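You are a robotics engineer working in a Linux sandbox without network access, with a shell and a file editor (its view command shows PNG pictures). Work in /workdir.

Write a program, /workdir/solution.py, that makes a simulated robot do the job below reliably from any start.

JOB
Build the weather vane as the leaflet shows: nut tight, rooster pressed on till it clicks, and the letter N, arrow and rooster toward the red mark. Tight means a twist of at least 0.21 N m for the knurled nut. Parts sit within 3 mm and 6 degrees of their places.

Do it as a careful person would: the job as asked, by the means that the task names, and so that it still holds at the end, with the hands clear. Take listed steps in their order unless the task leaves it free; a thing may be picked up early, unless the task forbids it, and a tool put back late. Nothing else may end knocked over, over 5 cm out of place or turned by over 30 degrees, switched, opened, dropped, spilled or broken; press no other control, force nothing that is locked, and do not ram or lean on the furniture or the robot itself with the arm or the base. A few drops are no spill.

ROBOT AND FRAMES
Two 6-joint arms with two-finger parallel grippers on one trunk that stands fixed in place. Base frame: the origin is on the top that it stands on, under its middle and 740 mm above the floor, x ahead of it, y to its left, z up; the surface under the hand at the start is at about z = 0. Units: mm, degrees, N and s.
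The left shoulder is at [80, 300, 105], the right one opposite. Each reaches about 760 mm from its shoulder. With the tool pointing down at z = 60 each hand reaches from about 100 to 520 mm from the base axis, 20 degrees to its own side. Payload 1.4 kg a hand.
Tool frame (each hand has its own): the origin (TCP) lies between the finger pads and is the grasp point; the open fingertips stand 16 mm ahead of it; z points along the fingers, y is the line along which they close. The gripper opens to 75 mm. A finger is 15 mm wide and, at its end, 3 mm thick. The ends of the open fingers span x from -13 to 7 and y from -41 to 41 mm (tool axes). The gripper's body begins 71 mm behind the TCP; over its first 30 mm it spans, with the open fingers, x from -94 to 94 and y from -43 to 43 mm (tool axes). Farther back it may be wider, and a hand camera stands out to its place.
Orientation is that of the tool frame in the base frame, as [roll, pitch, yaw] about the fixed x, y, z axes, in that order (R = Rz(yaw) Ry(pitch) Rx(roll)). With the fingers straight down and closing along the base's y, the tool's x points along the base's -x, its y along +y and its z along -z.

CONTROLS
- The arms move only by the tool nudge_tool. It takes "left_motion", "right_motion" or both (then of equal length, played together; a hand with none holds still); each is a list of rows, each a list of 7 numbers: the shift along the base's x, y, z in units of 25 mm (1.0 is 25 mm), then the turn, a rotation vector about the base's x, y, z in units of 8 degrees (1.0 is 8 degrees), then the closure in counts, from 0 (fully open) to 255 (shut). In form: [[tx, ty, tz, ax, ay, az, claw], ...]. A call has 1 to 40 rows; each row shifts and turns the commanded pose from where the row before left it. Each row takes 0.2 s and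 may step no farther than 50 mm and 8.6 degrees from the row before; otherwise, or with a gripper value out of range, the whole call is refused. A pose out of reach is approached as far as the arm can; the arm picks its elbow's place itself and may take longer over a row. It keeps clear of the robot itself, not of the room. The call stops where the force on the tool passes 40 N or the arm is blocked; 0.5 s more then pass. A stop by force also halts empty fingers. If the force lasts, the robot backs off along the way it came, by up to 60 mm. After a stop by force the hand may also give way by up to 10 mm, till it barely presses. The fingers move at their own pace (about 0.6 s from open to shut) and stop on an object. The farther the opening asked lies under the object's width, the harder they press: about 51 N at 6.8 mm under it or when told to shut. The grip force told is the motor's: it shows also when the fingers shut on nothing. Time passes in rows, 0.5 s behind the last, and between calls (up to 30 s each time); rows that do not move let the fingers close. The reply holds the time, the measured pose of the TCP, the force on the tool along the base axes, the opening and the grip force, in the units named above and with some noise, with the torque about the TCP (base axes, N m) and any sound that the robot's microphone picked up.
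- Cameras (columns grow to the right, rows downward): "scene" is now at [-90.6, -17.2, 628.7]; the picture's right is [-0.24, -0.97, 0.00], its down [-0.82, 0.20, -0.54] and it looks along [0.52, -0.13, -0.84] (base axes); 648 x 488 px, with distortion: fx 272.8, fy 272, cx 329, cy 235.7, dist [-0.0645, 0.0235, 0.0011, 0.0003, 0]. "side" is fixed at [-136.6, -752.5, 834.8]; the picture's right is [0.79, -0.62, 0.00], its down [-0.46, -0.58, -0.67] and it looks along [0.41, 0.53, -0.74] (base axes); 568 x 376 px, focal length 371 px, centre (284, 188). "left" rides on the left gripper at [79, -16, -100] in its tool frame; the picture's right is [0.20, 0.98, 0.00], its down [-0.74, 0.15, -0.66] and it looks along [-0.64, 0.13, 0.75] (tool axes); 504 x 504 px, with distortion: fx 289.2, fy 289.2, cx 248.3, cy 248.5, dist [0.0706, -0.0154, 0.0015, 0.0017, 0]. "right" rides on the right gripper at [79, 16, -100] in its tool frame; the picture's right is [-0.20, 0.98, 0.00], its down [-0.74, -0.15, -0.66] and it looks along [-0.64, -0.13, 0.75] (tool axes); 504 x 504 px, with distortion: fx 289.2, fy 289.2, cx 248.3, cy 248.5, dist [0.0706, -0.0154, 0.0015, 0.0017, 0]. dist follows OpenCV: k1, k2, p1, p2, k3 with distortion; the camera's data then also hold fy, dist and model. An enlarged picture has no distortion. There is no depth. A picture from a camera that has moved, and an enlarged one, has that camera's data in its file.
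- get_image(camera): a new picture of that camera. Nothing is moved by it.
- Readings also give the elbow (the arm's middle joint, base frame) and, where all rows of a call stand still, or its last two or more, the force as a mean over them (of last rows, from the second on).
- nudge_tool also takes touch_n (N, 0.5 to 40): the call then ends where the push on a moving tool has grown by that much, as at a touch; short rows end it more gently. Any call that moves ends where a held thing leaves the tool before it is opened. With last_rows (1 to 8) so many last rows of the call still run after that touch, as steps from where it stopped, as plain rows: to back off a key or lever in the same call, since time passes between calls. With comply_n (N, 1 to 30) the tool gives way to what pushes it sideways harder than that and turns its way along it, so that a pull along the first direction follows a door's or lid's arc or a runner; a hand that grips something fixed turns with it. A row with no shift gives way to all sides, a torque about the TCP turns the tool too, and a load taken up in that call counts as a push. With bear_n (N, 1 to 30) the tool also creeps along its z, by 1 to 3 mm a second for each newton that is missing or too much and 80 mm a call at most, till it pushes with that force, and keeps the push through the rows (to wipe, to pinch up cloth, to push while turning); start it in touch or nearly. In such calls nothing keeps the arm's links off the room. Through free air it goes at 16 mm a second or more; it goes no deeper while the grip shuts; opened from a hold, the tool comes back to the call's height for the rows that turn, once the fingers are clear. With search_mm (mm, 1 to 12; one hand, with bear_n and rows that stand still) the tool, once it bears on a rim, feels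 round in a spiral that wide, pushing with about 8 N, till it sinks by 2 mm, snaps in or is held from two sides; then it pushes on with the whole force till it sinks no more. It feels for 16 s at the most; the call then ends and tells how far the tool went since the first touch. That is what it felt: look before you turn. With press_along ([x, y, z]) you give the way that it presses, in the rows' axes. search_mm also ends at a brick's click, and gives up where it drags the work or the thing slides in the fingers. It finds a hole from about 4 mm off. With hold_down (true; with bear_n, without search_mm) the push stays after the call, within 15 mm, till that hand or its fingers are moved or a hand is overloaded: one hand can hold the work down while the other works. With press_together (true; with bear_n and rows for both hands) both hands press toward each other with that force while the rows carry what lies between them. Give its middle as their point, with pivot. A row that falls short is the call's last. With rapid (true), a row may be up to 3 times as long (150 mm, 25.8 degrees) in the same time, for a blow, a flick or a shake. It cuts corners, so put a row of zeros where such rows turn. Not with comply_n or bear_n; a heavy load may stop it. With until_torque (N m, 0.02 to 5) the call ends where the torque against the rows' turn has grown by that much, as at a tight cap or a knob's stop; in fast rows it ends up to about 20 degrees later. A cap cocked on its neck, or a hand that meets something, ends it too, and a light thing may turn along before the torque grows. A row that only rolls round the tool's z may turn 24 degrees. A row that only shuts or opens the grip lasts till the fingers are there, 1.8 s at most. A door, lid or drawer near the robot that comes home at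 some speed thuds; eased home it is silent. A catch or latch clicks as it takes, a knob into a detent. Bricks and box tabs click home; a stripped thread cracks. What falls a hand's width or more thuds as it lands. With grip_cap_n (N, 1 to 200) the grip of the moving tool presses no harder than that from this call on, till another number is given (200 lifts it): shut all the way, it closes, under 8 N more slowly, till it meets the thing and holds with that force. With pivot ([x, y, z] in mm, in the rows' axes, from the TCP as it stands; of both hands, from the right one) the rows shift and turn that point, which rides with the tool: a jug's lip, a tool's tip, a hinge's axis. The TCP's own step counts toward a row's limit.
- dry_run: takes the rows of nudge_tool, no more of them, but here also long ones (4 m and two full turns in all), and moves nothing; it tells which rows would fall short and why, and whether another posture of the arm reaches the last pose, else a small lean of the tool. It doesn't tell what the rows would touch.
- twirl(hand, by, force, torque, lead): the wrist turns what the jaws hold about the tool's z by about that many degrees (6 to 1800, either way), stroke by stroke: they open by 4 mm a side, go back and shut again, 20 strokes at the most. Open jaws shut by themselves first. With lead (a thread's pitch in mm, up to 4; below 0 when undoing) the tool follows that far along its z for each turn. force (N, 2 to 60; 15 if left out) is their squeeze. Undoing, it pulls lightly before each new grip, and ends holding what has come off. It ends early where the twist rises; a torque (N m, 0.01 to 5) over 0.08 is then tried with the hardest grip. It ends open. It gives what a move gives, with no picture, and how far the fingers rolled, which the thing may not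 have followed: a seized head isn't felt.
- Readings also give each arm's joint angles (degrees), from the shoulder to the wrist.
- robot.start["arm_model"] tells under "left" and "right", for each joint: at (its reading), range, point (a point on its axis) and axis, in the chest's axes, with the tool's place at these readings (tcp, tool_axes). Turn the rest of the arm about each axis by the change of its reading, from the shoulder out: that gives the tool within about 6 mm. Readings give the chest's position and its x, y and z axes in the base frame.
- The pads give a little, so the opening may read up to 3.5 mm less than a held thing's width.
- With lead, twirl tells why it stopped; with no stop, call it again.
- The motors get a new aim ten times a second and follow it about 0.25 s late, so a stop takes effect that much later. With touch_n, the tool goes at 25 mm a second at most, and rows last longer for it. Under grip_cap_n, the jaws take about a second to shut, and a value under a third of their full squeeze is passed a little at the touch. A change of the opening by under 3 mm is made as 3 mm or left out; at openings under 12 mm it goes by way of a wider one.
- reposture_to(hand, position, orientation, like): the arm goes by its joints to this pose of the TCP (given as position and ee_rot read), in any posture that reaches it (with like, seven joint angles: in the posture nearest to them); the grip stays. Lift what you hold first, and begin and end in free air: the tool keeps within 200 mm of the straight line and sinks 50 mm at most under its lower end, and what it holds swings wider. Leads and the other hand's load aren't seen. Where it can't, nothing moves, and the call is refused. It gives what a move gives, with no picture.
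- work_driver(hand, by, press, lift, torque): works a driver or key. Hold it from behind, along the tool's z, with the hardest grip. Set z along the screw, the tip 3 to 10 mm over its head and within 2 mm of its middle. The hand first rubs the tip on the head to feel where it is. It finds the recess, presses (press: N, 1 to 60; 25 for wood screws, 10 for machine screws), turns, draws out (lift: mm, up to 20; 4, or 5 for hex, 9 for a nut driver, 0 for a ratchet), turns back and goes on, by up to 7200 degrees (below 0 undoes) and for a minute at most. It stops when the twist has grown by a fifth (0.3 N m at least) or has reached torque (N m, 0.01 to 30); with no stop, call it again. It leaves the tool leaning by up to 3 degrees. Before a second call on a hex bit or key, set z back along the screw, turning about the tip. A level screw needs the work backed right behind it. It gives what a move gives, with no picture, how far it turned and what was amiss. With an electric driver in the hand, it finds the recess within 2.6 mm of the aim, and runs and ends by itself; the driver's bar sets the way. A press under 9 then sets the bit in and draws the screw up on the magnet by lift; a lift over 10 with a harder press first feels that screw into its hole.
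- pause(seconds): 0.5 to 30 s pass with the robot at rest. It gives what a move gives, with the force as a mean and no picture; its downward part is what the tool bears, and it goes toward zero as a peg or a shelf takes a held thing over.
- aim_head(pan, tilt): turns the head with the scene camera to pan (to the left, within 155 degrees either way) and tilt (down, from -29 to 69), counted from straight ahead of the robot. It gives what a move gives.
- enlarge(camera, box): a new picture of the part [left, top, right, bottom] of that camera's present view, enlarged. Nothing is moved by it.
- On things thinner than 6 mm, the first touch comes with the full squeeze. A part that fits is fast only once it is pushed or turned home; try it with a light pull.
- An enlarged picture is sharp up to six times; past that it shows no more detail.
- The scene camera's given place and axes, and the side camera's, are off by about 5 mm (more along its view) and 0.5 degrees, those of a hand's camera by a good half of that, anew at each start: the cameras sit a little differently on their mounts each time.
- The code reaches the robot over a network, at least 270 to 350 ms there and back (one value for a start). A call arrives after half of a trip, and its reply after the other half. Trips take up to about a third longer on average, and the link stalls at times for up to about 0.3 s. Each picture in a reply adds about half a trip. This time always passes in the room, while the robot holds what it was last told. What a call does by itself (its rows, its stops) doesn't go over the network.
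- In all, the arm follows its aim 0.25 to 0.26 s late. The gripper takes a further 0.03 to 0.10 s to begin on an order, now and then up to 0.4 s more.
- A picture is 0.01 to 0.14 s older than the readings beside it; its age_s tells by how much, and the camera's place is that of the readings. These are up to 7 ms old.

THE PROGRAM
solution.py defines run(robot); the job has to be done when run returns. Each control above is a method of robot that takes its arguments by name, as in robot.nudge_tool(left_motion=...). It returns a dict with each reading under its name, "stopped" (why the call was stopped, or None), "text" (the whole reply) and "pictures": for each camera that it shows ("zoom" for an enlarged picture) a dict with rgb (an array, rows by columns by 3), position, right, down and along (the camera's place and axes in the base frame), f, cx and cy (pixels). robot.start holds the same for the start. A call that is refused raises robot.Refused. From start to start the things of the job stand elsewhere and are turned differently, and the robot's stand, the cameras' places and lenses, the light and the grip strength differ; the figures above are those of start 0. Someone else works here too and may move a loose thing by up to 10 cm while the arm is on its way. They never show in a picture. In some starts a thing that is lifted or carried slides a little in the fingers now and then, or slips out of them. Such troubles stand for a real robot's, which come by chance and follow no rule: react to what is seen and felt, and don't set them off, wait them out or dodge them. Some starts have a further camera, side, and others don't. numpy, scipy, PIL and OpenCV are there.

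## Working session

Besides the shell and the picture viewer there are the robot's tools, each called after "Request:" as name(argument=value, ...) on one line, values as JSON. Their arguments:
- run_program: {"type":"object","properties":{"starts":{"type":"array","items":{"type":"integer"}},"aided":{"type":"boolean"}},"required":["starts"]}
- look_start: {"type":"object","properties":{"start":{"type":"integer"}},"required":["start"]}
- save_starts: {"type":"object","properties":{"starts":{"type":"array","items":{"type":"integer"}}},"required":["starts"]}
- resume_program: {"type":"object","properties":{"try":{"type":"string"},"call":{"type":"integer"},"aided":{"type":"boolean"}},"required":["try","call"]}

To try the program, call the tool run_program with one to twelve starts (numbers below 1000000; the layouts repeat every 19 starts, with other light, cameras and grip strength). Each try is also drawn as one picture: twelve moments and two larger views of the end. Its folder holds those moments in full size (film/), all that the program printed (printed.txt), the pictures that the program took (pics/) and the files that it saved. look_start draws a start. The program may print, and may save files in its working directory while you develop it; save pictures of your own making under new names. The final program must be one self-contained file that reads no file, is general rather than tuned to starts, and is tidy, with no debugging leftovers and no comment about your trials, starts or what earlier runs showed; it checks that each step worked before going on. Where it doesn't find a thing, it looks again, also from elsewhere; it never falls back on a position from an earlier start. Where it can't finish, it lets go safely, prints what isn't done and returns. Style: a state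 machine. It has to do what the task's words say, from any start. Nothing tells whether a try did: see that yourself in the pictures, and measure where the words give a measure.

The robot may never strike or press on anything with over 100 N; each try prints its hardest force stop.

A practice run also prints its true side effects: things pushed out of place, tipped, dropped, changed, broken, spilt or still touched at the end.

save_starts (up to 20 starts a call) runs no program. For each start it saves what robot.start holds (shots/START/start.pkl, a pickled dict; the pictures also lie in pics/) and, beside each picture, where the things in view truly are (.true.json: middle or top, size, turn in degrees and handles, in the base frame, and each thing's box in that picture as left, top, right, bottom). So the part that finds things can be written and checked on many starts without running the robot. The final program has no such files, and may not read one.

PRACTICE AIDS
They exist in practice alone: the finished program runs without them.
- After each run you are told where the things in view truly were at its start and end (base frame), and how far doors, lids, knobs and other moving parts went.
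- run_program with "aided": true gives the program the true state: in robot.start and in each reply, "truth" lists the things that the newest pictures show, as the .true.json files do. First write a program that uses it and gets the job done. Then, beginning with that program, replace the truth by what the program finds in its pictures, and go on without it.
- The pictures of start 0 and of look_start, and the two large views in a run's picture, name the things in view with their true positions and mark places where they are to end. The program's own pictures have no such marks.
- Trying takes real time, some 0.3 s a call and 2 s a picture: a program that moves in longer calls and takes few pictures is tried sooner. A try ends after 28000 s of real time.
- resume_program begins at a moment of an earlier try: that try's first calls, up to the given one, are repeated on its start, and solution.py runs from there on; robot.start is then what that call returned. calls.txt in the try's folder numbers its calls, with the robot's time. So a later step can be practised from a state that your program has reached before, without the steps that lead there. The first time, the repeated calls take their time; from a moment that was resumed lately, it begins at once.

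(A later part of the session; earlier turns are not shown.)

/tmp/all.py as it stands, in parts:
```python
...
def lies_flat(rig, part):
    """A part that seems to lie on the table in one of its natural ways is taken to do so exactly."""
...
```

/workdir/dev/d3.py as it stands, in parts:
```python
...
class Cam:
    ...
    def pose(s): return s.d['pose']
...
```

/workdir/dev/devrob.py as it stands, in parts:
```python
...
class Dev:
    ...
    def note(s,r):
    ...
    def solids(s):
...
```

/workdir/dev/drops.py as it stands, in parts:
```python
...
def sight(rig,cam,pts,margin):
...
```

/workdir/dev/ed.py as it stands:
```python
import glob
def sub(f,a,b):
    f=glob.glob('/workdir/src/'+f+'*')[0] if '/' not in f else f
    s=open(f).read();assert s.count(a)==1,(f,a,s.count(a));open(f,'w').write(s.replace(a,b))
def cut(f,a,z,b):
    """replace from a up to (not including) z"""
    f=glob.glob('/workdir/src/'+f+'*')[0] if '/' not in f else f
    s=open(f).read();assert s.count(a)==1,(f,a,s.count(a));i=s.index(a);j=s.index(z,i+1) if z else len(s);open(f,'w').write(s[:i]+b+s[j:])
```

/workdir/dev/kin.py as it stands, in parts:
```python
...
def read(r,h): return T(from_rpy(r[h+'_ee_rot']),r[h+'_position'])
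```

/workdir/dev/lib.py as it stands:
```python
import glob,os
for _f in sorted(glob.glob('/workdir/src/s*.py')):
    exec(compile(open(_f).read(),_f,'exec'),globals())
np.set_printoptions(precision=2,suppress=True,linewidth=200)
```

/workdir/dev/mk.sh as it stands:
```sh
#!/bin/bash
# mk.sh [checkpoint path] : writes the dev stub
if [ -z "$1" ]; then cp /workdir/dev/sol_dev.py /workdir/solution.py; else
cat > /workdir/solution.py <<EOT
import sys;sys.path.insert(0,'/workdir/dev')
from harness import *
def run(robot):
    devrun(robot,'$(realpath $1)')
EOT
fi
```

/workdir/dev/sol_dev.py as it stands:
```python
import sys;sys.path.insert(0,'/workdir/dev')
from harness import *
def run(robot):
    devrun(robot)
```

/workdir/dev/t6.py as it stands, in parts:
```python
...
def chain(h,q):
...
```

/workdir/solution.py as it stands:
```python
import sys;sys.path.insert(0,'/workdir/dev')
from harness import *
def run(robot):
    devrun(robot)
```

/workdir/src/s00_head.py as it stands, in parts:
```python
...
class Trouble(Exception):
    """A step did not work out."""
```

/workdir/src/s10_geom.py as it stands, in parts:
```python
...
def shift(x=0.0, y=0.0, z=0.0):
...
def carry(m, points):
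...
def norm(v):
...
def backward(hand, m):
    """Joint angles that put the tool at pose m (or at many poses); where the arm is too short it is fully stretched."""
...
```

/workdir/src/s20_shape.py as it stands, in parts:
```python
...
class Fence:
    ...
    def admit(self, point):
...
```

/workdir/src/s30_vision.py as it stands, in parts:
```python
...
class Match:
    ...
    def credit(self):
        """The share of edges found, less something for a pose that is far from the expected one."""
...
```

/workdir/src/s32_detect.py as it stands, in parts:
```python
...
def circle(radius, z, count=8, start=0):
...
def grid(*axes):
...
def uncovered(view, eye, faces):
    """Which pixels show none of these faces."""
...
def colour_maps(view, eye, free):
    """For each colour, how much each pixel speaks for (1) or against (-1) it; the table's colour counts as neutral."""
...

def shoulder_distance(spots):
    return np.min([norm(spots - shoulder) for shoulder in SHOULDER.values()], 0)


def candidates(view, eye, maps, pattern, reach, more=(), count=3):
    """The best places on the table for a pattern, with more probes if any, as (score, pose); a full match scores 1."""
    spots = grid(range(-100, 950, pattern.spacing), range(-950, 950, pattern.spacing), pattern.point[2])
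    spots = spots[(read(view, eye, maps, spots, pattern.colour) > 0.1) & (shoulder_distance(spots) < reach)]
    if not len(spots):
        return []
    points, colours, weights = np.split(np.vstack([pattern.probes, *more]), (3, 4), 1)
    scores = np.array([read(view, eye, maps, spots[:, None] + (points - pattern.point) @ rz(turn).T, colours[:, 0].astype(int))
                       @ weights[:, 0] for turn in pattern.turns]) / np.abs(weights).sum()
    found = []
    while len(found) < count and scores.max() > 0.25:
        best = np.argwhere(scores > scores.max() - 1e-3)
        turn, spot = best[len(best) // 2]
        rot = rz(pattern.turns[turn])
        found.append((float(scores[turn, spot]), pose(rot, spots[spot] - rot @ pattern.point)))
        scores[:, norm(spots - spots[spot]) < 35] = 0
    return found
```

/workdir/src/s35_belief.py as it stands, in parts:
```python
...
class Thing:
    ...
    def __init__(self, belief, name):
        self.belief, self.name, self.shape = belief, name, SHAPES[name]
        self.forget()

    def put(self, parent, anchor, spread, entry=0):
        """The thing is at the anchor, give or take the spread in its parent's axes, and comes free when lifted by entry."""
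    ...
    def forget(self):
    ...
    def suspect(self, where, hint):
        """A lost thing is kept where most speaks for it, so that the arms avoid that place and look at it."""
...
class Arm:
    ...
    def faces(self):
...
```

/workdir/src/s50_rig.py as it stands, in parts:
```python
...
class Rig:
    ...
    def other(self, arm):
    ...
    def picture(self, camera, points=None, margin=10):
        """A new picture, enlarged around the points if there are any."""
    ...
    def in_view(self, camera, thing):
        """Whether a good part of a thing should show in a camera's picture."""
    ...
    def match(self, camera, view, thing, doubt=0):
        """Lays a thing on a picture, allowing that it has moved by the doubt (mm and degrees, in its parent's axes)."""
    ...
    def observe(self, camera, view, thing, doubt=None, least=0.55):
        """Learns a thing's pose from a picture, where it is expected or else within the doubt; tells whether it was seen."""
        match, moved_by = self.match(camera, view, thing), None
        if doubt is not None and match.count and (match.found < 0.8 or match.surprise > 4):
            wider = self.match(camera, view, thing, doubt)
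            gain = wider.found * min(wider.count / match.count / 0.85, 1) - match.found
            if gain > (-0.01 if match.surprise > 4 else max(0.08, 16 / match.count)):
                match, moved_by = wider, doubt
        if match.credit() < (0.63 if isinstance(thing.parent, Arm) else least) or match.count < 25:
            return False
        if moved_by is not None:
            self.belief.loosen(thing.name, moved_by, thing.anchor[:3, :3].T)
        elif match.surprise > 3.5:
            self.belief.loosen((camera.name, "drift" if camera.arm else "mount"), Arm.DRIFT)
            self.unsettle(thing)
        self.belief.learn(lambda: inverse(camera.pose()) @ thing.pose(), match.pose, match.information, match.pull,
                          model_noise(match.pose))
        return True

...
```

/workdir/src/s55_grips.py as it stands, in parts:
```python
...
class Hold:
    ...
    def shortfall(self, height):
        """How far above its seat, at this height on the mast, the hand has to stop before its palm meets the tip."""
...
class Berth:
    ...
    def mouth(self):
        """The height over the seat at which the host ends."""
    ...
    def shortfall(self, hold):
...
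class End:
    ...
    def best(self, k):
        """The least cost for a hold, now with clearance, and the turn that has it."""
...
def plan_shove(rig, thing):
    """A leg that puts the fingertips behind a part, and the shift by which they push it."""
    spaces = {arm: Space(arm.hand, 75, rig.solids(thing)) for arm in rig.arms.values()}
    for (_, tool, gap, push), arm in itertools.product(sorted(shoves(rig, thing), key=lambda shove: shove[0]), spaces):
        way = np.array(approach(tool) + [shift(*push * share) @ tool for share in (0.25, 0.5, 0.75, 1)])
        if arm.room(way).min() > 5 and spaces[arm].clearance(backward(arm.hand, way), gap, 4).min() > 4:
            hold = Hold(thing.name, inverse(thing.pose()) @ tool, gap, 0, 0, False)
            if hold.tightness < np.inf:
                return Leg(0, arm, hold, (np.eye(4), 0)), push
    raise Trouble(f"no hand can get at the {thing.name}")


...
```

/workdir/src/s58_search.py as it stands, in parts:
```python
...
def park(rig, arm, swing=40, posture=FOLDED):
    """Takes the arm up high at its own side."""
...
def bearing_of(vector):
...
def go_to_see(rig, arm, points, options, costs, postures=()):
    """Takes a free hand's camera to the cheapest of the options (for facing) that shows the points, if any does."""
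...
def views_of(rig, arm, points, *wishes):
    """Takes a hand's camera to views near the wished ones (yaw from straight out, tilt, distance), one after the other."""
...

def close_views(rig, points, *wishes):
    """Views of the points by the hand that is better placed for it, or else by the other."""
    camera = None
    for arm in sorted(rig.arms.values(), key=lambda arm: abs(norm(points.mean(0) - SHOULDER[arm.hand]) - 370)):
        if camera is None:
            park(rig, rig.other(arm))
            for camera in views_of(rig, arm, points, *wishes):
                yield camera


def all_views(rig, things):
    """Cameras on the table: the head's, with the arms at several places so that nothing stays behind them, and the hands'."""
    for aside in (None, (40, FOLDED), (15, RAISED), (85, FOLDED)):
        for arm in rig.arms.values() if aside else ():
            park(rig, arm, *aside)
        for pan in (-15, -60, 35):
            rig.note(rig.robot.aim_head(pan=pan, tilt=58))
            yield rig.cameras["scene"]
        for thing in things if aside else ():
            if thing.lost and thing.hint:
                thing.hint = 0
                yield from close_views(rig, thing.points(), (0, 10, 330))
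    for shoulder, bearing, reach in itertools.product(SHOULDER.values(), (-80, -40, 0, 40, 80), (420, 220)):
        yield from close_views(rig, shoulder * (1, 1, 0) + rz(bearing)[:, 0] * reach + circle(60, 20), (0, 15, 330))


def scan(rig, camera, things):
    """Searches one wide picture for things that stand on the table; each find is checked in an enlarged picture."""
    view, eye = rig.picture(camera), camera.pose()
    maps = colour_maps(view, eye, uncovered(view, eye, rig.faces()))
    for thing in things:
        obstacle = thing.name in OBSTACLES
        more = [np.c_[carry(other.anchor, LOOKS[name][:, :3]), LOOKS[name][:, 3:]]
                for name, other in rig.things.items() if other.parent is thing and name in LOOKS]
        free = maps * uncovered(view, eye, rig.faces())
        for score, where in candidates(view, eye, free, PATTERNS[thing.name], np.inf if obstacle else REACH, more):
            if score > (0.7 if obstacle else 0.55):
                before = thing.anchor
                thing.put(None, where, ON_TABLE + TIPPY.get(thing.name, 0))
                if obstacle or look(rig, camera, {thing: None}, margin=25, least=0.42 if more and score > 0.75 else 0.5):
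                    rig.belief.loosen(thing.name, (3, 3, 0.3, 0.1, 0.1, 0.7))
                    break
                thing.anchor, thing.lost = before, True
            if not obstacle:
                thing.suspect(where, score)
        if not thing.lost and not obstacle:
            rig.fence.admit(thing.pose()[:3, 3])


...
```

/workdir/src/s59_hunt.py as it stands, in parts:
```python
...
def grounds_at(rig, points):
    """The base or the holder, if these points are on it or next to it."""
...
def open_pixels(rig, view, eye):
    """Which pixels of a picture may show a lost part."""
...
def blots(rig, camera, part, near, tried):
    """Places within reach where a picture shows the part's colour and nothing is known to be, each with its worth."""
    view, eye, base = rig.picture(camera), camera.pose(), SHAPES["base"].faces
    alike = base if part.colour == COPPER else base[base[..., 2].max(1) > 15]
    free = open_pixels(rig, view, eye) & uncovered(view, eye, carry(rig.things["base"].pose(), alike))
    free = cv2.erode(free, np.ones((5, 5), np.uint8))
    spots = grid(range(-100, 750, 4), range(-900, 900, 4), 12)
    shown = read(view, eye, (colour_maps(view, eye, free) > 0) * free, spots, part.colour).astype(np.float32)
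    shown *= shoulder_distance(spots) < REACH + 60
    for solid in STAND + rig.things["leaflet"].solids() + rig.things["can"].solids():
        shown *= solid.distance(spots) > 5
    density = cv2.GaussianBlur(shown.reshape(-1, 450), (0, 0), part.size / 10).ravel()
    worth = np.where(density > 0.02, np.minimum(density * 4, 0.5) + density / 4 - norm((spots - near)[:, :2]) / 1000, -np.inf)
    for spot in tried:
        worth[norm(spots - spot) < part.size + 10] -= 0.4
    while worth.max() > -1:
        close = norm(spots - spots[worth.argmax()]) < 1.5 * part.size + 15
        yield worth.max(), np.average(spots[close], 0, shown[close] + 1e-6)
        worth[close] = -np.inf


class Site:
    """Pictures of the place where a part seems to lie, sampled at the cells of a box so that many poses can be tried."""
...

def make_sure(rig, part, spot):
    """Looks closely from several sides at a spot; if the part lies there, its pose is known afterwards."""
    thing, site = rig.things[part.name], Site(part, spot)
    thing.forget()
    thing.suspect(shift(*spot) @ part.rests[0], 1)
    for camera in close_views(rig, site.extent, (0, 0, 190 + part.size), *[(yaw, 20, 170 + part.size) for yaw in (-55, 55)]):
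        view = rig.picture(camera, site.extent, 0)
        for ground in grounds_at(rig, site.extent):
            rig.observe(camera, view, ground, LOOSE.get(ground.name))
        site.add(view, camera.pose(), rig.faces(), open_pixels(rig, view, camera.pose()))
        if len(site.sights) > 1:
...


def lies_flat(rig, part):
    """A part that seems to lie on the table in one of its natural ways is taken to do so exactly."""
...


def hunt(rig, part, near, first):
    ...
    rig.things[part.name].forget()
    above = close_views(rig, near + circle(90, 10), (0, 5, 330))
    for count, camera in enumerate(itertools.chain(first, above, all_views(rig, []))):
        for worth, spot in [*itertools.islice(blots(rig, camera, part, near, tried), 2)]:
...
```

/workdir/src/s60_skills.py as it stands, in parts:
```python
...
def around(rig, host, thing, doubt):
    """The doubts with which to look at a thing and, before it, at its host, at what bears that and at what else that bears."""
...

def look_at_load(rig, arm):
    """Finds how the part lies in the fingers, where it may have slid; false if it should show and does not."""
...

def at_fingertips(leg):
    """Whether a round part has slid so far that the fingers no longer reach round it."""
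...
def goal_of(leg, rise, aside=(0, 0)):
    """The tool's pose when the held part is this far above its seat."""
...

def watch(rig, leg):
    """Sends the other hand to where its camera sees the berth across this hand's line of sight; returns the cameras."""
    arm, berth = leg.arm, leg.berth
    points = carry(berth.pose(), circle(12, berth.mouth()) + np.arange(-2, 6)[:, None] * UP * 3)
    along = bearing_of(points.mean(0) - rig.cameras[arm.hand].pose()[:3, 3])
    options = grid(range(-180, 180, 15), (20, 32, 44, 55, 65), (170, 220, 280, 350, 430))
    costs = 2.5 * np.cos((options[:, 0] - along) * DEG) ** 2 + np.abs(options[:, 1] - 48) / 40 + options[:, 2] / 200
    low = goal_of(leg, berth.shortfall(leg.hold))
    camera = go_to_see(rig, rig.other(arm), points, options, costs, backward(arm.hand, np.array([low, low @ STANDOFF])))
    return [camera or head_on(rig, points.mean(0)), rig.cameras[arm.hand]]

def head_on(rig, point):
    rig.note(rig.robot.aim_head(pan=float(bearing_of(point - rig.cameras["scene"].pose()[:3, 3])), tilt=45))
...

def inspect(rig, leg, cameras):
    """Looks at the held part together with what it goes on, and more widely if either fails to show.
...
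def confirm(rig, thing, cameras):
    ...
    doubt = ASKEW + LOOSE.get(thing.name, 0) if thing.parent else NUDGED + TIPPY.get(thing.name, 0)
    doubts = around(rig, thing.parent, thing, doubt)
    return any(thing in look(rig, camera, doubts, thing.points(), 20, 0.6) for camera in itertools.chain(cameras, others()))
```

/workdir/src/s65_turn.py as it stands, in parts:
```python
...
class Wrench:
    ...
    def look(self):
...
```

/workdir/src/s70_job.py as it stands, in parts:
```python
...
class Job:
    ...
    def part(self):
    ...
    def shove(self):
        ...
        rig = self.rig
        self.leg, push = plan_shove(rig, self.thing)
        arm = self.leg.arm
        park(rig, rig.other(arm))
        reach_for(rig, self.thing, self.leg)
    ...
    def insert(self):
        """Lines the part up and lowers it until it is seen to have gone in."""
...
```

```bash
cd /workdir && python3 dev/d3.py > /tmp/d3_before.txt 2>&1; cat > /tmp/e.py <<'EOF'
import sys;sys.path.insert(0,'/workdir/dev')
from ed import *
sub('s32','''def shoulder_distance(spots):
    return np.min([norm(spots - shoulder) for shoulder in SHOULDER.values()], 0)
''','''def shoulder_distance(spots):
    return np.min([norm(spots - shoulder) for shoulder in SHOULDER.values()], 0)


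def outside(solids, spots):
    return np.min([solid.distance(spots) for solid in solids], 0) > 5
''')
sub('s32','''    spots = spots[(read(view, eye, maps, spots, pattern.colour) > 0.1) & (shoulder_distance(spots) < reach)]
''','''    spots = spots[(read(view, eye, maps, spots, pattern.colour) > 0.1) & (shoulder_distance(spots) < reach)]
    spots = spots[outside(STAND, spots)]
''')
sub('s58','''                if obstacle or look(rig, camera, {thing: None}, margin=25, least=0.42 if more and score > 0.75 else 0.5):
''','''                least = 0.63 if thing.name in PARTS else 0.42 if more and score > 0.75 else 0.5
                if obstacle or look(rig, camera, {thing: None}, margin=25, least=least):
''')
cut('s58','def close_views(','def all_views','''def close_views(rig, points, *wishes):
    """Views of the points, first by the hand that is better placed for it."""
    for arm in sorted(rig.arms.values(), key=lambda arm: abs(norm(points.mean(0) - SHOULDER[arm.hand]) - 370)):
        park(rig, rig.other(arm))
        yield from views_of(rig, arm, points, *wishes)


def view_from_above(rig, points):
    return itertools.islice(close_views(rig, points, (0, 10, 330), (0, -25, 300)), 1)


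def head_on(rig, point):
    rig.note(rig.robot.aim_head(pan=float(bearing_of(point - rig.cameras["scene"].pose()[:3, 3])), tilt=45))
    return rig.cameras["scene"]


''')
sub('s58','''yield from close_views(rig, thing.points(), (0, 10, 330))''','''yield from view_from_above(rig, thing.points())''')
sub('s58','''yield from close_views(rig, shoulder * (1, 1, 0) + rz(bearing)[:, 0] * reach + circle(60, 20), (0, 15, 330))''',
'''yield from view_from_above(rig, shoulder * (1, 1, 0) + rz(bearing)[:, 0] * reach + circle(60, 20))''')
cut('s60','def head_on(','def inspect','')
sub('s59','''    above = close_views(rig, near + circle(90, 10), (0, 5, 330))
    for count, camera in enumerate(itertools.chain(first, above, all_views(rig, []))):''',
'''    for count, camera in enumerate(itertools.chain(first, view_from_above(rig, near + circle(90, 10)), all_views(rig, []))):''')
cut('s59','def make_sure(','def lies_flat','''def views_all_round(rig, site):
    """Cameras on a site from several sides; near a shoulder a hand can only look back at it, or the head has to."""
    distance = 170 + site.part.size
    yield from close_views(rig, site.extent, (0, 0, distance + 20), *grid((-55, 55), 20, distance), *grid((-70, 70), -35, distance))
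    for arm in rig.arms.values():
        park(rig, arm)
    yield head_on(rig, site.spot)


def make_sure(rig, part, spot):
    """Looks closely from several sides at a spot; if the part lies there, its pose is known afterwards."""
    thing, site, found = rig.things[part.name], Site(part, spot), 0
    thing.forget()
    thing.suspect(shift(*spot) @ part.rests[0], 1)
    for camera in itertools.islice(views_all_round(rig, site), 3):
        view = rig.picture(camera, site.extent, 0)
        for ground in grounds_at(rig, site.extent):
            rig.observe(camera, view, ground, LOOSE.get(ground.name))
        site.add(view, camera.pose(), rig.faces(), open_pixels(rig, view, camera.pose()))
        if len(site.sights) > 1:
            found, where = site.best(rig.random)
            if found < 0.5:
                break
    if found > 0.6:
        thing.put(None, where, LYING)
        if look(rig, camera, {thing: None}, margin=20) or not rig.in_view(camera, thing):
            lies_flat(rig, part)
            rig.fence.admit(where[:3, 3])
            return True
    thing.forget()
    return False


''')
cut('s59','    shown = read(view, eye, (colour_maps','    for spot in tried:','''    maps, bare = colour_maps(view, eye, free), uncovered(view, eye, rig.faces())
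    shown = read(view, eye, (maps > 0) * free, spots, part.colour) * (shoulder_distance(spots) < REACH + 60)
    shown *= outside(STAND + rig.things["leaflet"].solids() + rig.things["can"].solids(), spots)
    density, off_table = (cv2.GaussianBlur(values.reshape(-1, 450).astype(np.float32), (0, 0), blur).ravel() for values, blur in
                          ((shown, part.size / 10), (read(view, eye, (maps < 0) * bare, spots, TABLE), 15)))
    worth = np.minimum(density * 4, 0.5) + density / 4 - norm((spots - near)[:, :2]) / 1000 - 2 * np.maximum(off_table - 0.25, 0)
    worth[density < 0.02] = -np.inf
''')
# evidence
sub('s50','''        if match.credit() < (0.63''','''        thing.evidence += (match.credit() - 0.5) * match.count
        if match.credit() < (0.63''')
sub('s35','''        self.belief, self.name, self.shape = belief, name, SHAPES[name]
        self.forget()
''','''        self.belief, self.name, self.shape = belief, name, SHAPES[name]
        self.evidence = 0  # edge points that pictures have shown, less those that they have failed to show
        self.forget()
''')
sub('s60','''    doubts = around(rig, thing.parent, thing, doubt)
    return any(thing in look(rig, camera, doubts, thing.points(), 20, 0.6) for camera in itertools.chain(cameras, others()))
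''','''    doubts, thing.evidence = around(rig, thing.parent, thing, doubt), 0
    return any(thing in look(rig, camera, doubts, thing.points(), 20, 0.6) and thing.evidence > 0
               for camera in itertools.chain(cameras, others()))
''')
cut('s60','def look_at_load','def at_fingertips','''def side_view(rig, arm, points, postures=()):
    """Sends the other hand, or else the head, to see the points across this hand's line of sight."""
    along = bearing_of(points.mean(0) - rig.cameras[arm.hand].pose()[:3, 3])
    options = grid(range(-180, 180, 15), (20, 32, 44, 55, 65), (170, 220, 280, 350, 430))
    costs = 2.5 * np.cos((options[:, 0] - along) * DEG) ** 2 + np.abs(options[:, 1] - 48) / 40 + options[:, 2] / 200
    return go_to_see(rig, rig.other(arm), points, options, costs, postures) or head_on(rig, points.mean(0))


def look_at_load(rig, arm):
    """Finds how the part lies in the fingers, where it may have slid; false if it should show and does not."""
    def others():
        yield head_on(rig, arm.load.pose()[:3, 3])
        yield side_view(rig, arm, arm.load.points())

    own = rig.cameras[arm.hand]
    if look(rig, own, {arm.load: SLID}, margin=12) or not rig.in_view(own, arm.load):
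        return True
    return any(look(rig, camera, {arm.load: 3 * SLID}, margin=36) for camera in itertools.chain([own], others()))


''')
cut('s60','def watch(','def inspect','''def watch(rig, leg):
    """The cameras that see the held part go in: one from the side, and the hand's own."""
    arm, berth = leg.arm, leg.berth
    points = carry(berth.pose(), circle(12, berth.mouth()) + np.arange(-2, 6)[:, None] * UP * 3)
    low = goal_of(leg, berth.shortfall(leg.hold))
    return [side_view(rig, arm, points, backward(arm.hand, np.array([low, low @ STANDOFF]))), rig.cameras[arm.hand]]


''')
sub('s70','''        self.leg, push = plan_shove(rig, self.thing)
        arm = self.leg.arm
''','''        if not (plan := plan_shove(rig, self.thing)):
            self.thing.forget()
            raise Trouble(f"no hand can get at the {self.part.name}")
        self.leg, push = plan
        arm = self.leg.arm
''')
sub('s55','''    raise Trouble(f"no hand can get at the {thing.name}")
''','')
sub('s55','''and the shift by which they push it."""''','''and the shift by which they push it, if there is any."""''')
EOF
python3 /tmp/e.py && python3 dev/lint.py && python3 dev/d3.py > /tmp/d3_after.txt 2>&1; diff /tmp/d3_before.txt /tmp/d3_after.txt | cut -c1-150 | head -50; wc -l /tmp/d3_after.txt
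```

```text
undefined set() unused set() lines 2942 long 11
3c3
< 57 S t91             reach 33 near  34 |  670:-2 739:-14 853:-33 | 4:64 446:22 170:17     | 5:63 173:2 1144:-48    | 2:66 463:21 422:19    
---
> 57 S t91             reach 33 near  34 |  670:-9 725:-20 853:-33 | 4:64 439:20 170:17     | 5:63 173:2 1092:-60    | 2:66 429:20 383:18    
5c5
< 57 arrow t0          reach 78 near  16 |  45:55 85:22 68:6       | 19:54 185:5 620:-3     | 13:54 587:0 250:-3     | 14:54 611:-1 171:-2   
---
> 57 arrow t0          reach 78 near  16 |  45:55 85:22 75:1       | 19:54 185:5 620:-3     | 13:54 587:-1 250:-3    | 14:54 171:-2 611:-4   
7c7
< 57 nut t0            reach 28 near  70 |  470:30 452:28 503:26   | 2:67 299:38 404:21     | 1:67 298:38 490:20     | 6:67 304:37 311:21    
---
> 57 nut t0            reach 28 near  70 |  539:19 481:19 554:13   | 2:67 299:38 404:21     | 1:67 298:38 490:20     | 6:67 304:37 311:21    
9,10c9,10
< 62 N t90             reach 33 near  29 |  11:58 35:51 313:-8     | 6:60 51:49 117:34      | 3:61 50:51 89:3        | 8:64 52:50 126:40     
< 62 S t91             reach 33 near  41 |  5:64 421:-7 517:-18    | 16:48 93:37 128:14     | 12:49 93:10 99:6       | 14:46 489:19 97:11    
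---
> 62 N t90             reach 33 near  29 |  11:58 35:51 313:-32    | 6:60 51:49 117:34      | 3:61 50:51 89:3        | 8:64 52:50 126:40     
> 62 S t91             reach 33 near  41 |  5:64 421:-7 517:-26    | 16:48 93:37 128:14     | 12:49 93:10 99:6       | 14:46 488:16 97:11    
16,19c16,19
< 65 S t91             reach 33 near  19 |  14:60                  | 12:59 477:21 530:16    | 8:60 20:46 26:27       | 16:59 59:25 499:17    
< 65 W t0              reach 34 near  72 |  110:58 101:51 112:44   | 123:58 26:57 58:54     | 127:57 25:57 61:55     | 117:58 31:56 63:55    
< 65 arrow t90         reach 78 near  37 |  141:52 199:34 807:-0   | 33:49 220:29 435:12    | 36:50 177:13 422:-2    | 54:47 221:28 410:17   
< 65 nut t180          reach 28 near  43 |                         | 8:69 319:45 373:39     | 10:68 324:44 379:39    | 7:69 316:45 371:40    
---
> 65 S t91             reach 33 near  19 |  14:60                  | 12:59 471:19 539:16    | 8:60 20:46 26:27       | 16:59 59:25 419:11    
> 65 W t0              reach 34 near  72 |  110:58 101:51 112:44   | 123:58 26:57 58:54     | 127:57 25:57 61:55     | 117:58 30:55 63:55    
> 65 arrow t90         reach 78 near  37 |  141:52 206:34 750:-6   | 33:49 225:23 119:-0    | 36:50 177:13 422:-6    | 54:47 224:21 410:15   
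> 65 nut t180          reach 28 near  43 |                         | 8:69 373:39 319:36     | 10:68 379:39 324:37    | 7:69 371:38 316:32    
23c23
< 70 S t91             reach 33 near  28 |  20:53 106:1            | 14:61 40:25 457:23     | 11:59 22:20 91:13      | 14:61 458:23 142:19   
---
> 70 S t91             reach 33 near  28 |  20:53 106:1            | 14:61 40:25 457:23     | 11:59 22:20 91:13      | 14:61 142:19 441:18   
25,26c25,26
< 70 cross t0          reach 62 near   5 |  17:60 422:17 64:8      | 16:58 182:36 301:28    | 13:60 166:38 276:27    | 15:59 273:35 218:21   
< 70 nut t0            reach 28 near  15 |  6:73 372:27 399:24     | 6:72 405:28 500:26     | 6:73 463:29 489:27     | 23:55 504:26 531:21   
---
> 70 cross t0          reach 62 near   5 |  14:56 42:24 422:17     | 18:54 191:35 50:21     | 21:52 49:36 217:35     | 16:56 273:29 218:21   
> 70 nut t0            reach 28 near  15 |  6:73 372:27 399:24     | 6:72 405:28 500:26     | 6:73 499:26 482:24     | 23:55 504:26 531:21   
30,33c30,33
< 73 N t146            reach 33 near  25 |  16:64 33:51            | 46:62 19:54 855:-11    | 53:57 50:11 873:-11    | 46:60 20:56 510:7     
< 73 S t99             reach 33 near  36 |  7:62                   | 5:64 846:-9 816:-14    | 13:59 868:-9 835:-14   | 5:63 533:7 549:3      
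< 73 W t68             reach 34 near  37 |  89:60 155:45           | 2:63 102:59 118:49     | 3:64 79:53 792:-6      | 4:63 99:58 115:49     
< 73 arrow t2          reach 78 near  51 |  436:-19 470:-32        | 55:55 138:16 58:2      | 95:54 144:12 116:-9    | 52:55 137:11 610:2    
---
> 73 N t146            reach 33 near  25 |  16:64 33:51            | 46:62 19:54 820:-17    | 53:57 50:11 839:-15    | 46:60 20:56 510:7     
> 73 S t99             reach 33 near  36 |  7:62                   | 5:64 813:-14 235:-16   | 13:59 835:-14 952:-35  | 5:63 533:7 549:3      
> 73 W t68             reach 34 near  37 |  89:60 155:45           | 2:63 102:59 118:49     | 3:64 79:53 764:-11     | 4:63 99:58 115:49     
> 73 arrow t2          reach 78 near  51 |  436:-19 470:-32        | 55:55 138:16 58:2      | 95:54 144:12 116:-9    | 52:55 137:11 612:-2   
37c37
< 73 sleeve t0         reach 28 near   8 |  6:73 20:66 237:44      | 1:72 343:30 488:27     | 4:72 340:30 335:28     | 486:27 524:24 338:21  
40 /tmp/d3_after.txt
```

```bash
cd /workdir && cat > dev/st3.py <<'EOF'
import re,glob,collections
allv=collections.defaultdict(list)
for f in sorted(glob.glob('runs/0[2-9]*/log.txt')+glob.glob('runs/1*/log.txt')):
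    if f<'runs/028': continue
    state=part=None;seq={}
    for l in open(f):
        m=re.match(r'== (\w+) (.*?) call',l)
        if m:
            if seq:
                v=list(seq.values());allv[part].append(v[0][0])
                if len(v)>1 or v[0][0]<0.68: print(f.split('/')[1],state,part,' '.join('%d:%.2f/%d'%(k,*x) for k,x in seq.items()))
            state,part=m.groups();seq={}
        m=re.match(r' @(\d+) (.*?) +found ([\d.]+) n(\d+)',l)
        if m and state=='check' and m.group(2)==part:
            k=int(m.group(1));seq[k]=max(seq.get(k,(0,0)),(float(m.group(3)),int(m.group(4))))
for k,v in allv.items(): print(k,len(v),sorted(v)[:8])
EOF
python3 dev/st3.py
```

```text
028_start41 check mast 68:0.65/461
034_start42 check W 629:0.66/140
040_start106 check large ball 207:0.49/68 208:0.93/247
mast 20 [0.65, 0.72, 0.72, 0.73, 0.74, 0.74, 0.76, 0.77]
sleeve 15 [0.94, 0.94, 0.95, 0.96, 0.97, 0.97, 0.97, 0.97]
large ball 16 [0.49, 0.81, 0.91, 0.92, 0.93, 0.94, 0.94, 0.95]
cross 15 [0.77, 0.78, 0.79, 0.79, 0.79, 0.79, 0.8, 0.8]
S 18 [0.7, 0.85, 0.86, 0.86, 0.86, 0.86, 0.87, 0.87]
N 18 [0.85, 0.86, 0.87, 0.87, 0.87, 0.87, 0.89, 0.89]
W 17 [0.66, 0.76, 0.8, 0.8, 0.8, 0.81, 0.81, 0.81]
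E 19 [0.71, 0.8, 0.83, 0.88, 0.88, 0.9, 0.91, 0.91]
small ball 13 [0.91, 0.92, 0.93, 0.93, 0.93, 0.94, 0.94, 0.97]
nut 14 [0.69, 0.76, 0.86, 0.87, 0.87, 0.9, 0.9, 0.91]
arrow 14 [0.8, 0.81, 0.83, 0.83, 0.84, 0.85, 0.85, 0.86]
rooster 11 [0.74, 0.77, 0.78, 0.79, 0.8, 0.8, 0.8, 0.83]
```

```bash
cd /workdir && for d in runs/00* runs/01* runs/02* runs/03[0-24-9]*; do rm -rf $d/m $d/ov $d/pics $d/film $d/ck_*.pkl; done; rm -rf runs/033*/m runs/033*/ov; du -sh /workdir runs shots dev 2>/dev/null; dev/mk.sh
```

```text
1.6G	/workdir
```

Request:
run_program(starts=[101,106,108,109,110,111,112,113])

```text
start 101: the program ran to its end; ended at 1294 s after 619 calls; force stops 0; side effects: none; picture: runs/041_start101/film.png
truly, at the start (base frame, mm): vane mast middle [327.0, 29.0, 115.0], turned -73.0 degrees; spacer sleeve middle [181.0, -587.0, 13.0], turned -16.0 degrees; large copper ball middle [127.0, -672.0, 25.0], turned 161.0 degrees; compass cross middle [345.0, -443.0, 12.0], turned 166.0 degrees; north letter middle [209.0, 109.0, 41.0], turned -73.0 degrees; east letter middle [244.0, -6.0, 41.0], turned -73.0 degrees; south letter middle [192.0, 166.0, 41.0], turned -73.0 degrees; west letter middle [226.0, 52.0, 41.0], turned -73.0 degrees; small copper ball middle [274.0, -151.0, 16.0], turned 102.0 degrees; vane arrow middle [584.0, 95.0, 23.0], turned -81.0 degrees; knurled nut middle [262.0, -287.0, 7.0], turned 178.0 degrees; copper rooster middle [287.0, 163.0, 70.0], turned -73.0 degrees; letter holder middle [261.0, 93.0, 22.0], turned -73.0 degrees; arrow stand middle [500.0, 70.0, 16.0], turned -90.0 degrees; weather vane leaflet middle [629.0, -530.0, 133.0], turned -100.0 degrees; porch watering can middle [740.0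, 200.0, 151.0], turned -85.0 degrees
truly, at the end (base frame, mm): vane mast middle [390.0, -200.0, 128.0], turned -90.0 degrees; spacer sleeve middle [391.0, -200.0, 73.0], turned 76.0 degrees; large copper ball middle [390.0, -200.0, 111.0], turned -101.0 degrees; compass cross middle [390.0, -200.0, 148.0], turned 180.0 degrees; north letter middle [389.0, -285.0, 169.0], turned -91.0 degrees; east letter middle [305.0, -200.0, 169.0], turned 0.0 degrees; south letter middle [391.0, -115.0, 169.0], turned -90.0 degrees; west letter middle [475.0, -200.0, 169.0], turned 180.0 degrees; small copper ball middle [390.0, -200.0, 176.0], turned 162.0 degrees; vane arrow middle [390.0, -206.0, 229.0], turned -90.0 degrees; knurled nut middle [390.0, -200.0, 199.0], turned -160.0 degrees; copper rooster middle [391.0, -191.0, 296.0], turned -91.0 degrees; weather vane leaflet middle [629.0, -530.0, 133.0], turned -100.0 degrees
base -90.3 calls 619 real 2616

start 106: the program ran to its end; ended at 1444 s after 679 calls; force stops 0; side effects: none; picture: runs/041_start106/film.png
truly, at the start (base frame, mm): vane mast middle [297.0, 73.0, 115.0], turned -105.0 degrees; spacer sleeve middle [271.0, -612.0, 13.0], turned -115.0 degrees; large copper ball middle [171.0, -98.0, 25.0], turned 140.0 degrees; compass cross middle [426.0, -312.0, 12.0], turned -7.0 degrees; north letter middle [239.0, 203.0, 41.0], turned -105.0 degrees; east letter middle [208.0, 87.0, 41.0], turned -105.0 degrees; south letter middle [255.0, 261.0, 41.0], turned -105.0 degrees; west letter middle [223.0, 145.0, 41.0], turned -105.0 degrees; small copper ball middle [86.0, -610.0, 16.0], turned 69.0 degrees; vane arrow middle [518.0, -20.0, 23.0], turned -72.0 degrees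; knurled nut middle [141.0, -405.0, 7.0], turned 32.0 degrees; copper rooster middle [334.0, 207.0, 70.0], turned -105.0 degrees; letter holder middle [275.0, 162.0, 22.0], turned -105.0 degrees; weather vane leaflet middle [663.0, -424.0, 133.0], turned -89.0 degrees; arrow stand middle [465.0, 25.0, 16.0], turned -68.0 degrees; porch watering can middle [690.0, 250.0, 151.0], turned -85.0 degrees
truly, at the end (base frame, mm): vane mast middle [340.0, -150.0, 128.0], turned -180.0 degrees; spacer sleeve middle [340.0, -149.0, 73.0], turned -22.0 degrees; large copper ball middle [340.0, -149.0, 111.0], turned 73.0 degrees; compass cross middle [340.0, -150.0, 148.0], turned 0.0 degrees; north letter middle [339.0, -235.0, 169.0], turned -91.0 degrees; east letter middle [255.0, -149.0, 169.0], turned 0.0 degrees; south letter middle [341.0, -65.0, 169.0], turned -90.0 degrees; west letter middle [425.0, -151.0, 169.0], turned 179.0 degrees; small copper ball middle [340.0, -149.0, 176.0], turned -168.0 degrees; vane arrow middle [340.0, -157.0, 229.0], turned -91.0 degrees; knurled nut middle [340.0, -150.0, 199.0], turned 88.0 degrees; copper rooster middle [340.0, -141.0, 296.0], turned -91.0 degrees; letter holder middle [275.0, 162.0, 22.0], turned -105.0 degrees
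base -90.4 calls 679 real 2798

start 108: the program ran to its end; ended at 1757 s after 812 calls; force stops 0; side effects: none; picture: runs/041_start108/film.png
truly, at the start (base frame, mm): vane mast middle [388.0, 126.0, 115.0], turned -81.0 degrees; spacer sleeve middle [307.0, -465.0, 13.0], turned -149.0 degrees; large copper ball middle [433.0, -286.0, 25.0], turned -65.0 degrees; compass cross middle [183.0, -98.0, 12.0], turned -19.0 degrees; north letter middle [282.0, 220.0, 41.0], turned -81.0 degrees; east letter middle [301.0, 102.0, 41.0], turned -81.0 degrees; south letter middle [272.0, 279.0, 41.0], turned -81.0 degrees; west letter middle [291.0, 161.0, 41.0], turned -81.0 degrees; small copper ball middle [251.0, -287.0, 16.0], turned 75.0 degrees; vane arrow middle [506.0, -12.0, 23.0], turned 103.0 degrees; knurled nut middle [399.0, -424.0, 7.0], turned -104.0 degrees; copper rooster middle [366.0, 263.0, 70.0], turned -81.0 degrees; letter holder middle [331.0, 198.0, 22.0], turned -81.0 degrees; arrow stand middle [500.0, 170.0, 16.0], turned -90.0 degrees; weather vane leaflet middle [669.0, -374.0, 133.0], turned -85.0 degrees; porch watering can middle [740.0, 300.0, 151.0], turned -85.0 degrees
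truly, at the end (base frame, mm): vane mast middle [390.0, -100.0, 128.0], turned -88.0 degrees; spacer sleeve middle [390.0, -99.0, 73.0], turned -78.0 degrees; large copper ball middle [391.0, -100.0, 111.0], turned -30.0 degrees; compass cross middle [390.0, -100.0, 148.0], turned -90.0 degrees; north letter middle [390.0, -185.0, 169.0], turned -90.0 degrees; east letter middle [306.0, -100.0, 169.0], turned 0.0 degrees; south letter middle [390.0, -15.0, 169.0], turned -90.0 degrees; west letter middle [475.0, -100.0, 169.0], turned 180.0 degrees; small copper ball middle [391.0, -100.0, 176.0], turned 82.0 degrees; vane arrow middle [390.0, -107.0, 229.0], turned -91.0 degrees; knurled nut middle [390.0, -100.0, 199.0], turned -74.0 degrees; copper rooster middle [391.0, -91.0, 296.0], turned -91.0 degrees; letter holder middle [330.0, 198.0, 22.0], turned -81.0 degrees
carry: the cross slipped out of the fingers
carry: the E slipped out of the fingers
pick: the small ball is not where it was
carry: the arrow slipped out of the fingers
base -89.1 calls 812 real 3175

start 109: the program ran to its end; ended at 1610 s after 832 calls; force stops 0; side effects: none; picture: runs/041_start109/film.png
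truly, at the start (base frame, mm): vane mast middle [351.0, 228.0, 115.0], turned -98.0 degrees; spacer sleeve middle [192.0, -322.0, 13.0], turned 118.0 degrees; large copper ball middle [246.0, -30.0, 25.0], turned 71.0 degrees; compass cross middle [475.0, -335.0, 12.0], turned -13.0 degrees; north letter middle [276.0, 349.0, 41.0], turned -98.0 degrees; east letter middle [260.0, 230.0, 41.0], turned -98.0 degrees; south letter middle [284.0, 408.0, 41.0], turned -98.0 degrees; west letter middle [268.0, 289.0, 41.0], turned -98.0 degrees; small copper ball middle [93.0, -85.0, 16.0], turned -118.0 degrees; vane arrow middle [517.0, 82.0, 26.0], turned -148.0 degrees; knurled nut middle [320.0, -363.0, 7.0], turned 169.0 degrees; copper rooster middle [369.0, 366.0, 70.0], turned -98.0 degrees; letter holder middle [317.0, 313.0, 22.0], turned -98.0 degrees; arrow stand middle [523.0, 218.0, 16.0], turned -110.0 degrees; weather vane leaflet middle [705.0, -299.0, 133.0], turned -88.0 degrees; porch watering can middle [740.0, 400.0, 151.0], turned -85.0 degrees
truly, at the end (base frame, mm): vane mast middle [390.0, 0.0, 128.0], turned -180.0 degrees; spacer sleeve middle [390.0, 0.0, 73.0], turned 164.0 degrees; large copper ball middle [390.0, 0.0, 111.0], turned 89.0 degrees; compass cross middle [390.0, 0.0, 148.0], turned -1.0 degrees; north letter middle [388.0, -84.0, 169.0], turned -92.0 degrees; east letter middle [305.0, 2.0, 169.0], turned -1.0 degrees; south letter middle [392.0, 85.0, 169.0], turned -91.0 degrees; west letter middle [475.0, -1.0, 169.0], turned 179.0 degrees; small copper ball middle [390.0, 1.0, 176.0], turned 170.0 degrees; vane arrow middle [390.0, -7.0, 229.0], turned -90.0 degrees; knurled nut middle [390.0, 0.0, 199.0], turned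 -147.0 degrees; copper rooster middle [390.0, 9.0, 296.0], turned -89.0 degrees; letter holder middle [317.0, 313.0, 22.0], turned -98.0 degrees
insert: the cross is not to be seen
base -89.5 calls 832 real 3183

start 110: the program ran to its end; ended at 1288 s after 591 calls; force stops 0; side effects: none; picture: runs/041_start110/film.png
truly, at the start (base frame, mm): vane mast middle [397.0, 248.0, 115.0], turned -72.0 degrees; spacer sleeve middle [343.0, 101.0, 13.0], turned -144.0 degrees; large copper ball middle [242.0, -236.0, 25.0], turned 110.0 degrees; compass cross middle [428.0, -298.0, 12.0], turned 137.0 degrees; north letter middle [277.0, 325.0, 41.0], turned -72.0 degrees; east letter middle [314.0, 211.0, 41.0], turned -72.0 degrees; south letter middle [259.0, 382.0, 41.0], turned -72.0 degrees; west letter middle [296.0, 268.0, 41.0], turned -72.0 degrees; small copper ball middle [268.0, -25.0, 16.0], turned -177.0 degrees; vane arrow middle [567.0, 174.0, 23.0], turned -66.0 degrees; knurled nut middle [133.0, -211.0, 7.0], turned -100.0 degrees; copper rooster middle [354.0, 381.0, 70.0], turned -72.0 degrees; letter holder middle [329.0, 310.0, 22.0], turned -72.0 degrees; arrow stand middle [519.0, 223.0, 16.0], turned -85.0 degrees; weather vane leaflet middle [699.0, -235.0, 133.0], turned -91.0 degrees; porch watering can middle [740.0, 400.0, 151.0], turned -85.0 degrees
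truly, at the end (base frame, mm): vane mast middle [390.0, 0.0, 128.0], turned -89.0 degrees; spacer sleeve middle [390.0, 0.0, 73.0], turned -104.0 degrees; large copper ball middle [390.0, 1.0, 111.0], turned 128.0 degrees; compass cross middle [390.0, 0.0, 148.0], turned 179.0 degrees; north letter middle [389.0, -85.0, 169.0], turned -91.0 degrees; east letter middle [305.0, 1.0, 169.0], turned -1.0 degrees; south letter middle [391.0, 85.0, 169.0], turned -91.0 degrees; west letter middle [475.0, -1.0, 169.0], turned -1.0 degrees; small copper ball middle [390.0, 0.0, 176.0], turned 169.0 degrees; vane arrow middle [390.0, -6.0, 229.0], turned -89.0 degrees; knurled nut middle [390.0, 0.0, 199.0], turned 16.0 degrees; copper rooster middle [390.0, 10.0, 296.0], turned -89.0 degrees; letter holder middle [329.0, 310.0, 22.0], turned -72.0 degrees
base -90.2 calls 591 real 2637

start 111: the program ran to its end; ended at 1482 s after 689 calls; force stops 0; side effects: none; picture: runs/041_start111/film.png
truly, at the start (base frame, mm): vane mast middle [349.0, 200.0, 115.0], turned -93.0 degrees; spacer sleeve middle [305.0, -415.0, 13.0], turned -43.0 degrees; large copper ball middle [120.0, -147.0, 25.0], turned 143.0 degrees; compass cross middle [420.0, -196.0, 12.0], turned 99.0 degrees; north letter middle [265.0, 315.0, 41.0], turned -93.0 degrees; east letter middle [258.0, 195.0, 41.0], turned -93.0 degrees; south letter middle [269.0, 375.0, 41.0], turned -93.0 degrees; west letter middle [262.0, 255.0, 41.0], turned -93.0 degrees; small copper ball middle [260.0, -157.0, 16.0], turned 95.0 degrees; vane arrow middle [567.0, 275.0, 23.0], turned 101.0 degrees; knurled nut middle [423.0, -382.0, 7.0], turned 37.0 degrees; copper rooster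 middle [357.0, 339.0, 70.0], turned -93.0 degrees; letter holder middle [308.0, 282.0, 22.0], turned -93.0 degrees; arrow stand middle [543.0, 198.0, 16.0], turned -97.0 degrees; weather vane leaflet middle [679.0, -288.0, 133.0], turned -90.0 degrees; porch watering can middle [740.0, 400.0, 151.0], turned -85.0 degrees
truly, at the end (base frame, mm): vane mast middle [390.0, 0.0, 128.0], turned 180.0 degrees; spacer sleeve middle [390.0, 0.0, 73.0], turned 14.0 degrees; large copper ball middle [391.0, 0.0, 111.0], turned -163.0 degrees; compass cross middle [390.0, 0.0, 148.0], turned 180.0 degrees; north letter middle [390.0, -85.0, 169.0], turned -91.0 degrees; east letter middle [306.0, 0.0, 169.0], turned 0.0 degrees; south letter middle [391.0, 84.0, 169.0], turned -90.0 degrees; west letter middle [476.0, -1.0, 169.0], turned 179.0 degrees; small copper ball middle [391.0, 0.0, 176.0], turned 110.0 degrees; vane arrow middle [391.0, -7.0, 229.0], turned -90.0 degrees; knurled nut middle [390.0, 0.0, 199.0], turned 76.0 degrees; copper rooster middle [391.0, 9.0, 296.0], turned -90.0 degrees; letter holder middle [308.0, 283.0, 22.0], turned -93.0 degrees
carry: the cross slipped out of the fingers
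pick: there is no clear way for the left arm
base -89.6 calls 689 real 2921

start 112: the program ran to its end; ended at 1428 s after 720 calls; force stops 0; side effects: none; picture: runs/041_start112/film.png
truly, at the start (base frame, mm): vane mast middle [336.0, 105.0, 115.0], turned -100.0 degrees; spacer sleeve middle [533.0, -64.0, 13.0], turned 166.0 degrees; large copper ball middle [199.0, -526.0, 25.0], turned 113.0 degrees; compass cross middle [447.0, -284.0, 12.0], turned 86.0 degrees; north letter middle [267.0, 229.0, 41.0], turned -100.0 degrees; east letter middle [245.0, 111.0, 41.0], turned -100.0 degrees; south letter middle [278.0, 288.0, 41.0], turned -100.0 degrees; west letter middle [256.0, 170.0, 41.0], turned -100.0 degrees; small copper ball middle [361.0, -468.0, 16.0], turned -70.0 degrees; vane arrow middle [532.0, 167.0, 24.0], turned -92.0 degrees; knurled nut middle [430.0, -422.0, 7.0], turned 24.0 degrees; copper rooster middle [361.0, 242.0, 70.0], turned -100.0 degrees; letter holder middle [306.0, 192.0, 22.0], turned -100.0 degrees; arrow stand middle [498.0, 96.0, 16.0], turned -70.0 degrees; weather vane leaflet middle [697.0, -420.0, 133.0], turned -95.0 degrees; porch watering can middle [740.0, 300.0, 151.0], turned -85.0 degrees
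truly, at the end (base frame, mm): vane mast middle [390.0, -100.0, 128.0], turned -180.0 degrees; spacer sleeve middle [390.0, -100.0, 73.0], turned 129.0 degrees; large copper ball middle [390.0, -100.0, 111.0], turned -133.0 degrees; compass cross middle [390.0, -100.0, 148.0], turned 89.0 degrees; north letter middle [389.0, -185.0, 169.0], turned -91.0 degrees; east letter middle [305.0, -99.0, 169.0], turned -1.0 degrees; south letter middle [391.0, -15.0, 169.0], turned -91.0 degrees; west letter middle [475.0, -101.0, 169.0], turned 179.0 degrees; small copper ball middle [390.0, -100.0, 176.0], turned -51.0 degrees; vane arrow middle [390.0, -107.0, 229.0], turned -91.0 degrees; knurled nut middle [390.0, -100.0, 199.0], turned 50.0 degrees; copper rooster middle [391.0, -91.0, 296.0], turned -91.0 degrees; letter holder middle [306.0, 192.0, 22.0], turned -100.0 degrees
base -90.7 calls 720 real 2822

start 113: the program ran to its end; ended at 1585 s after 889 calls; force stops 0; side effects: none; picture: runs/041_start113/film.png
truly, at the start (base frame, mm): vane mast middle [273.0, 5.0, 115.0], turned -117.0 degrees; spacer sleeve middle [529.0, -118.0, 13.0], turned -41.0 degrees; large copper ball middle [282.0, -243.0, 25.0], turned 118.0 degrees; compass cross middle [457.0, -420.0, 12.0], turned 110.0 degrees; north letter middle [242.0, 144.0, 41.0], turned -117.0 degrees; east letter middle [188.0, 37.0, 41.0], turned -117.0 degrees; south letter middle [269.0, 197.0, 41.0], turned -117.0 degrees; west letter middle [215.0, 91.0, 41.0], turned -117.0 degrees; small copper ball middle [137.0, -525.0, 16.0], turned -39.0 degrees; vane arrow middle [588.0, 49.0, 23.0], turned -96.0 degrees; knurled nut middle [98.0, -460.0, 7.0], turned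 101.0 degrees; copper rooster middle [336.0, 129.0, 70.0], turned -117.0 degrees; letter holder middle [269.0, 97.0, 22.0], turned -117.0 degrees; arrow stand middle [500.0, 70.0, 16.0], turned -90.0 degrees; weather vane leaflet middle [707.0, -441.0, 133.0], turned -92.0 degrees; porch watering can middle [740.0, 200.0, 151.0], turned -85.0 degrees
truly, at the end (base frame, mm): vane mast middle [390.0, -200.0, 128.0], turned 179.0 degrees; spacer sleeve middle [391.0, -200.0, 73.0], turned -14.0 degrees; large copper ball middle [390.0, -200.0, 111.0], turned 155.0 degrees; compass cross middle [390.0, -200.0, 148.0], turned 90.0 degrees; north letter middle [391.0, -285.0, 169.0], turned -90.0 degrees; east letter middle [305.0, -200.0, 169.0], turned 0.0 degrees; south letter middle [390.0, -115.0, 169.0], turned -90.0 degrees; west letter middle [475.0, -200.0, 169.0], turned -180.0 degrees; small copper ball middle [390.0, -200.0, 176.0], turned 62.0 degrees; vane arrow middle [390.0, -207.0, 229.0], turned -90.0 degrees; knurled nut middle [390.0, -200.0, 199.0], turned 98.0 degrees; copper rooster middle [390.0, -191.0, 296.0], turned -90.0 degrees
pick: the rooster is not where it was
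base -90.2 calls 889 real 3121
```

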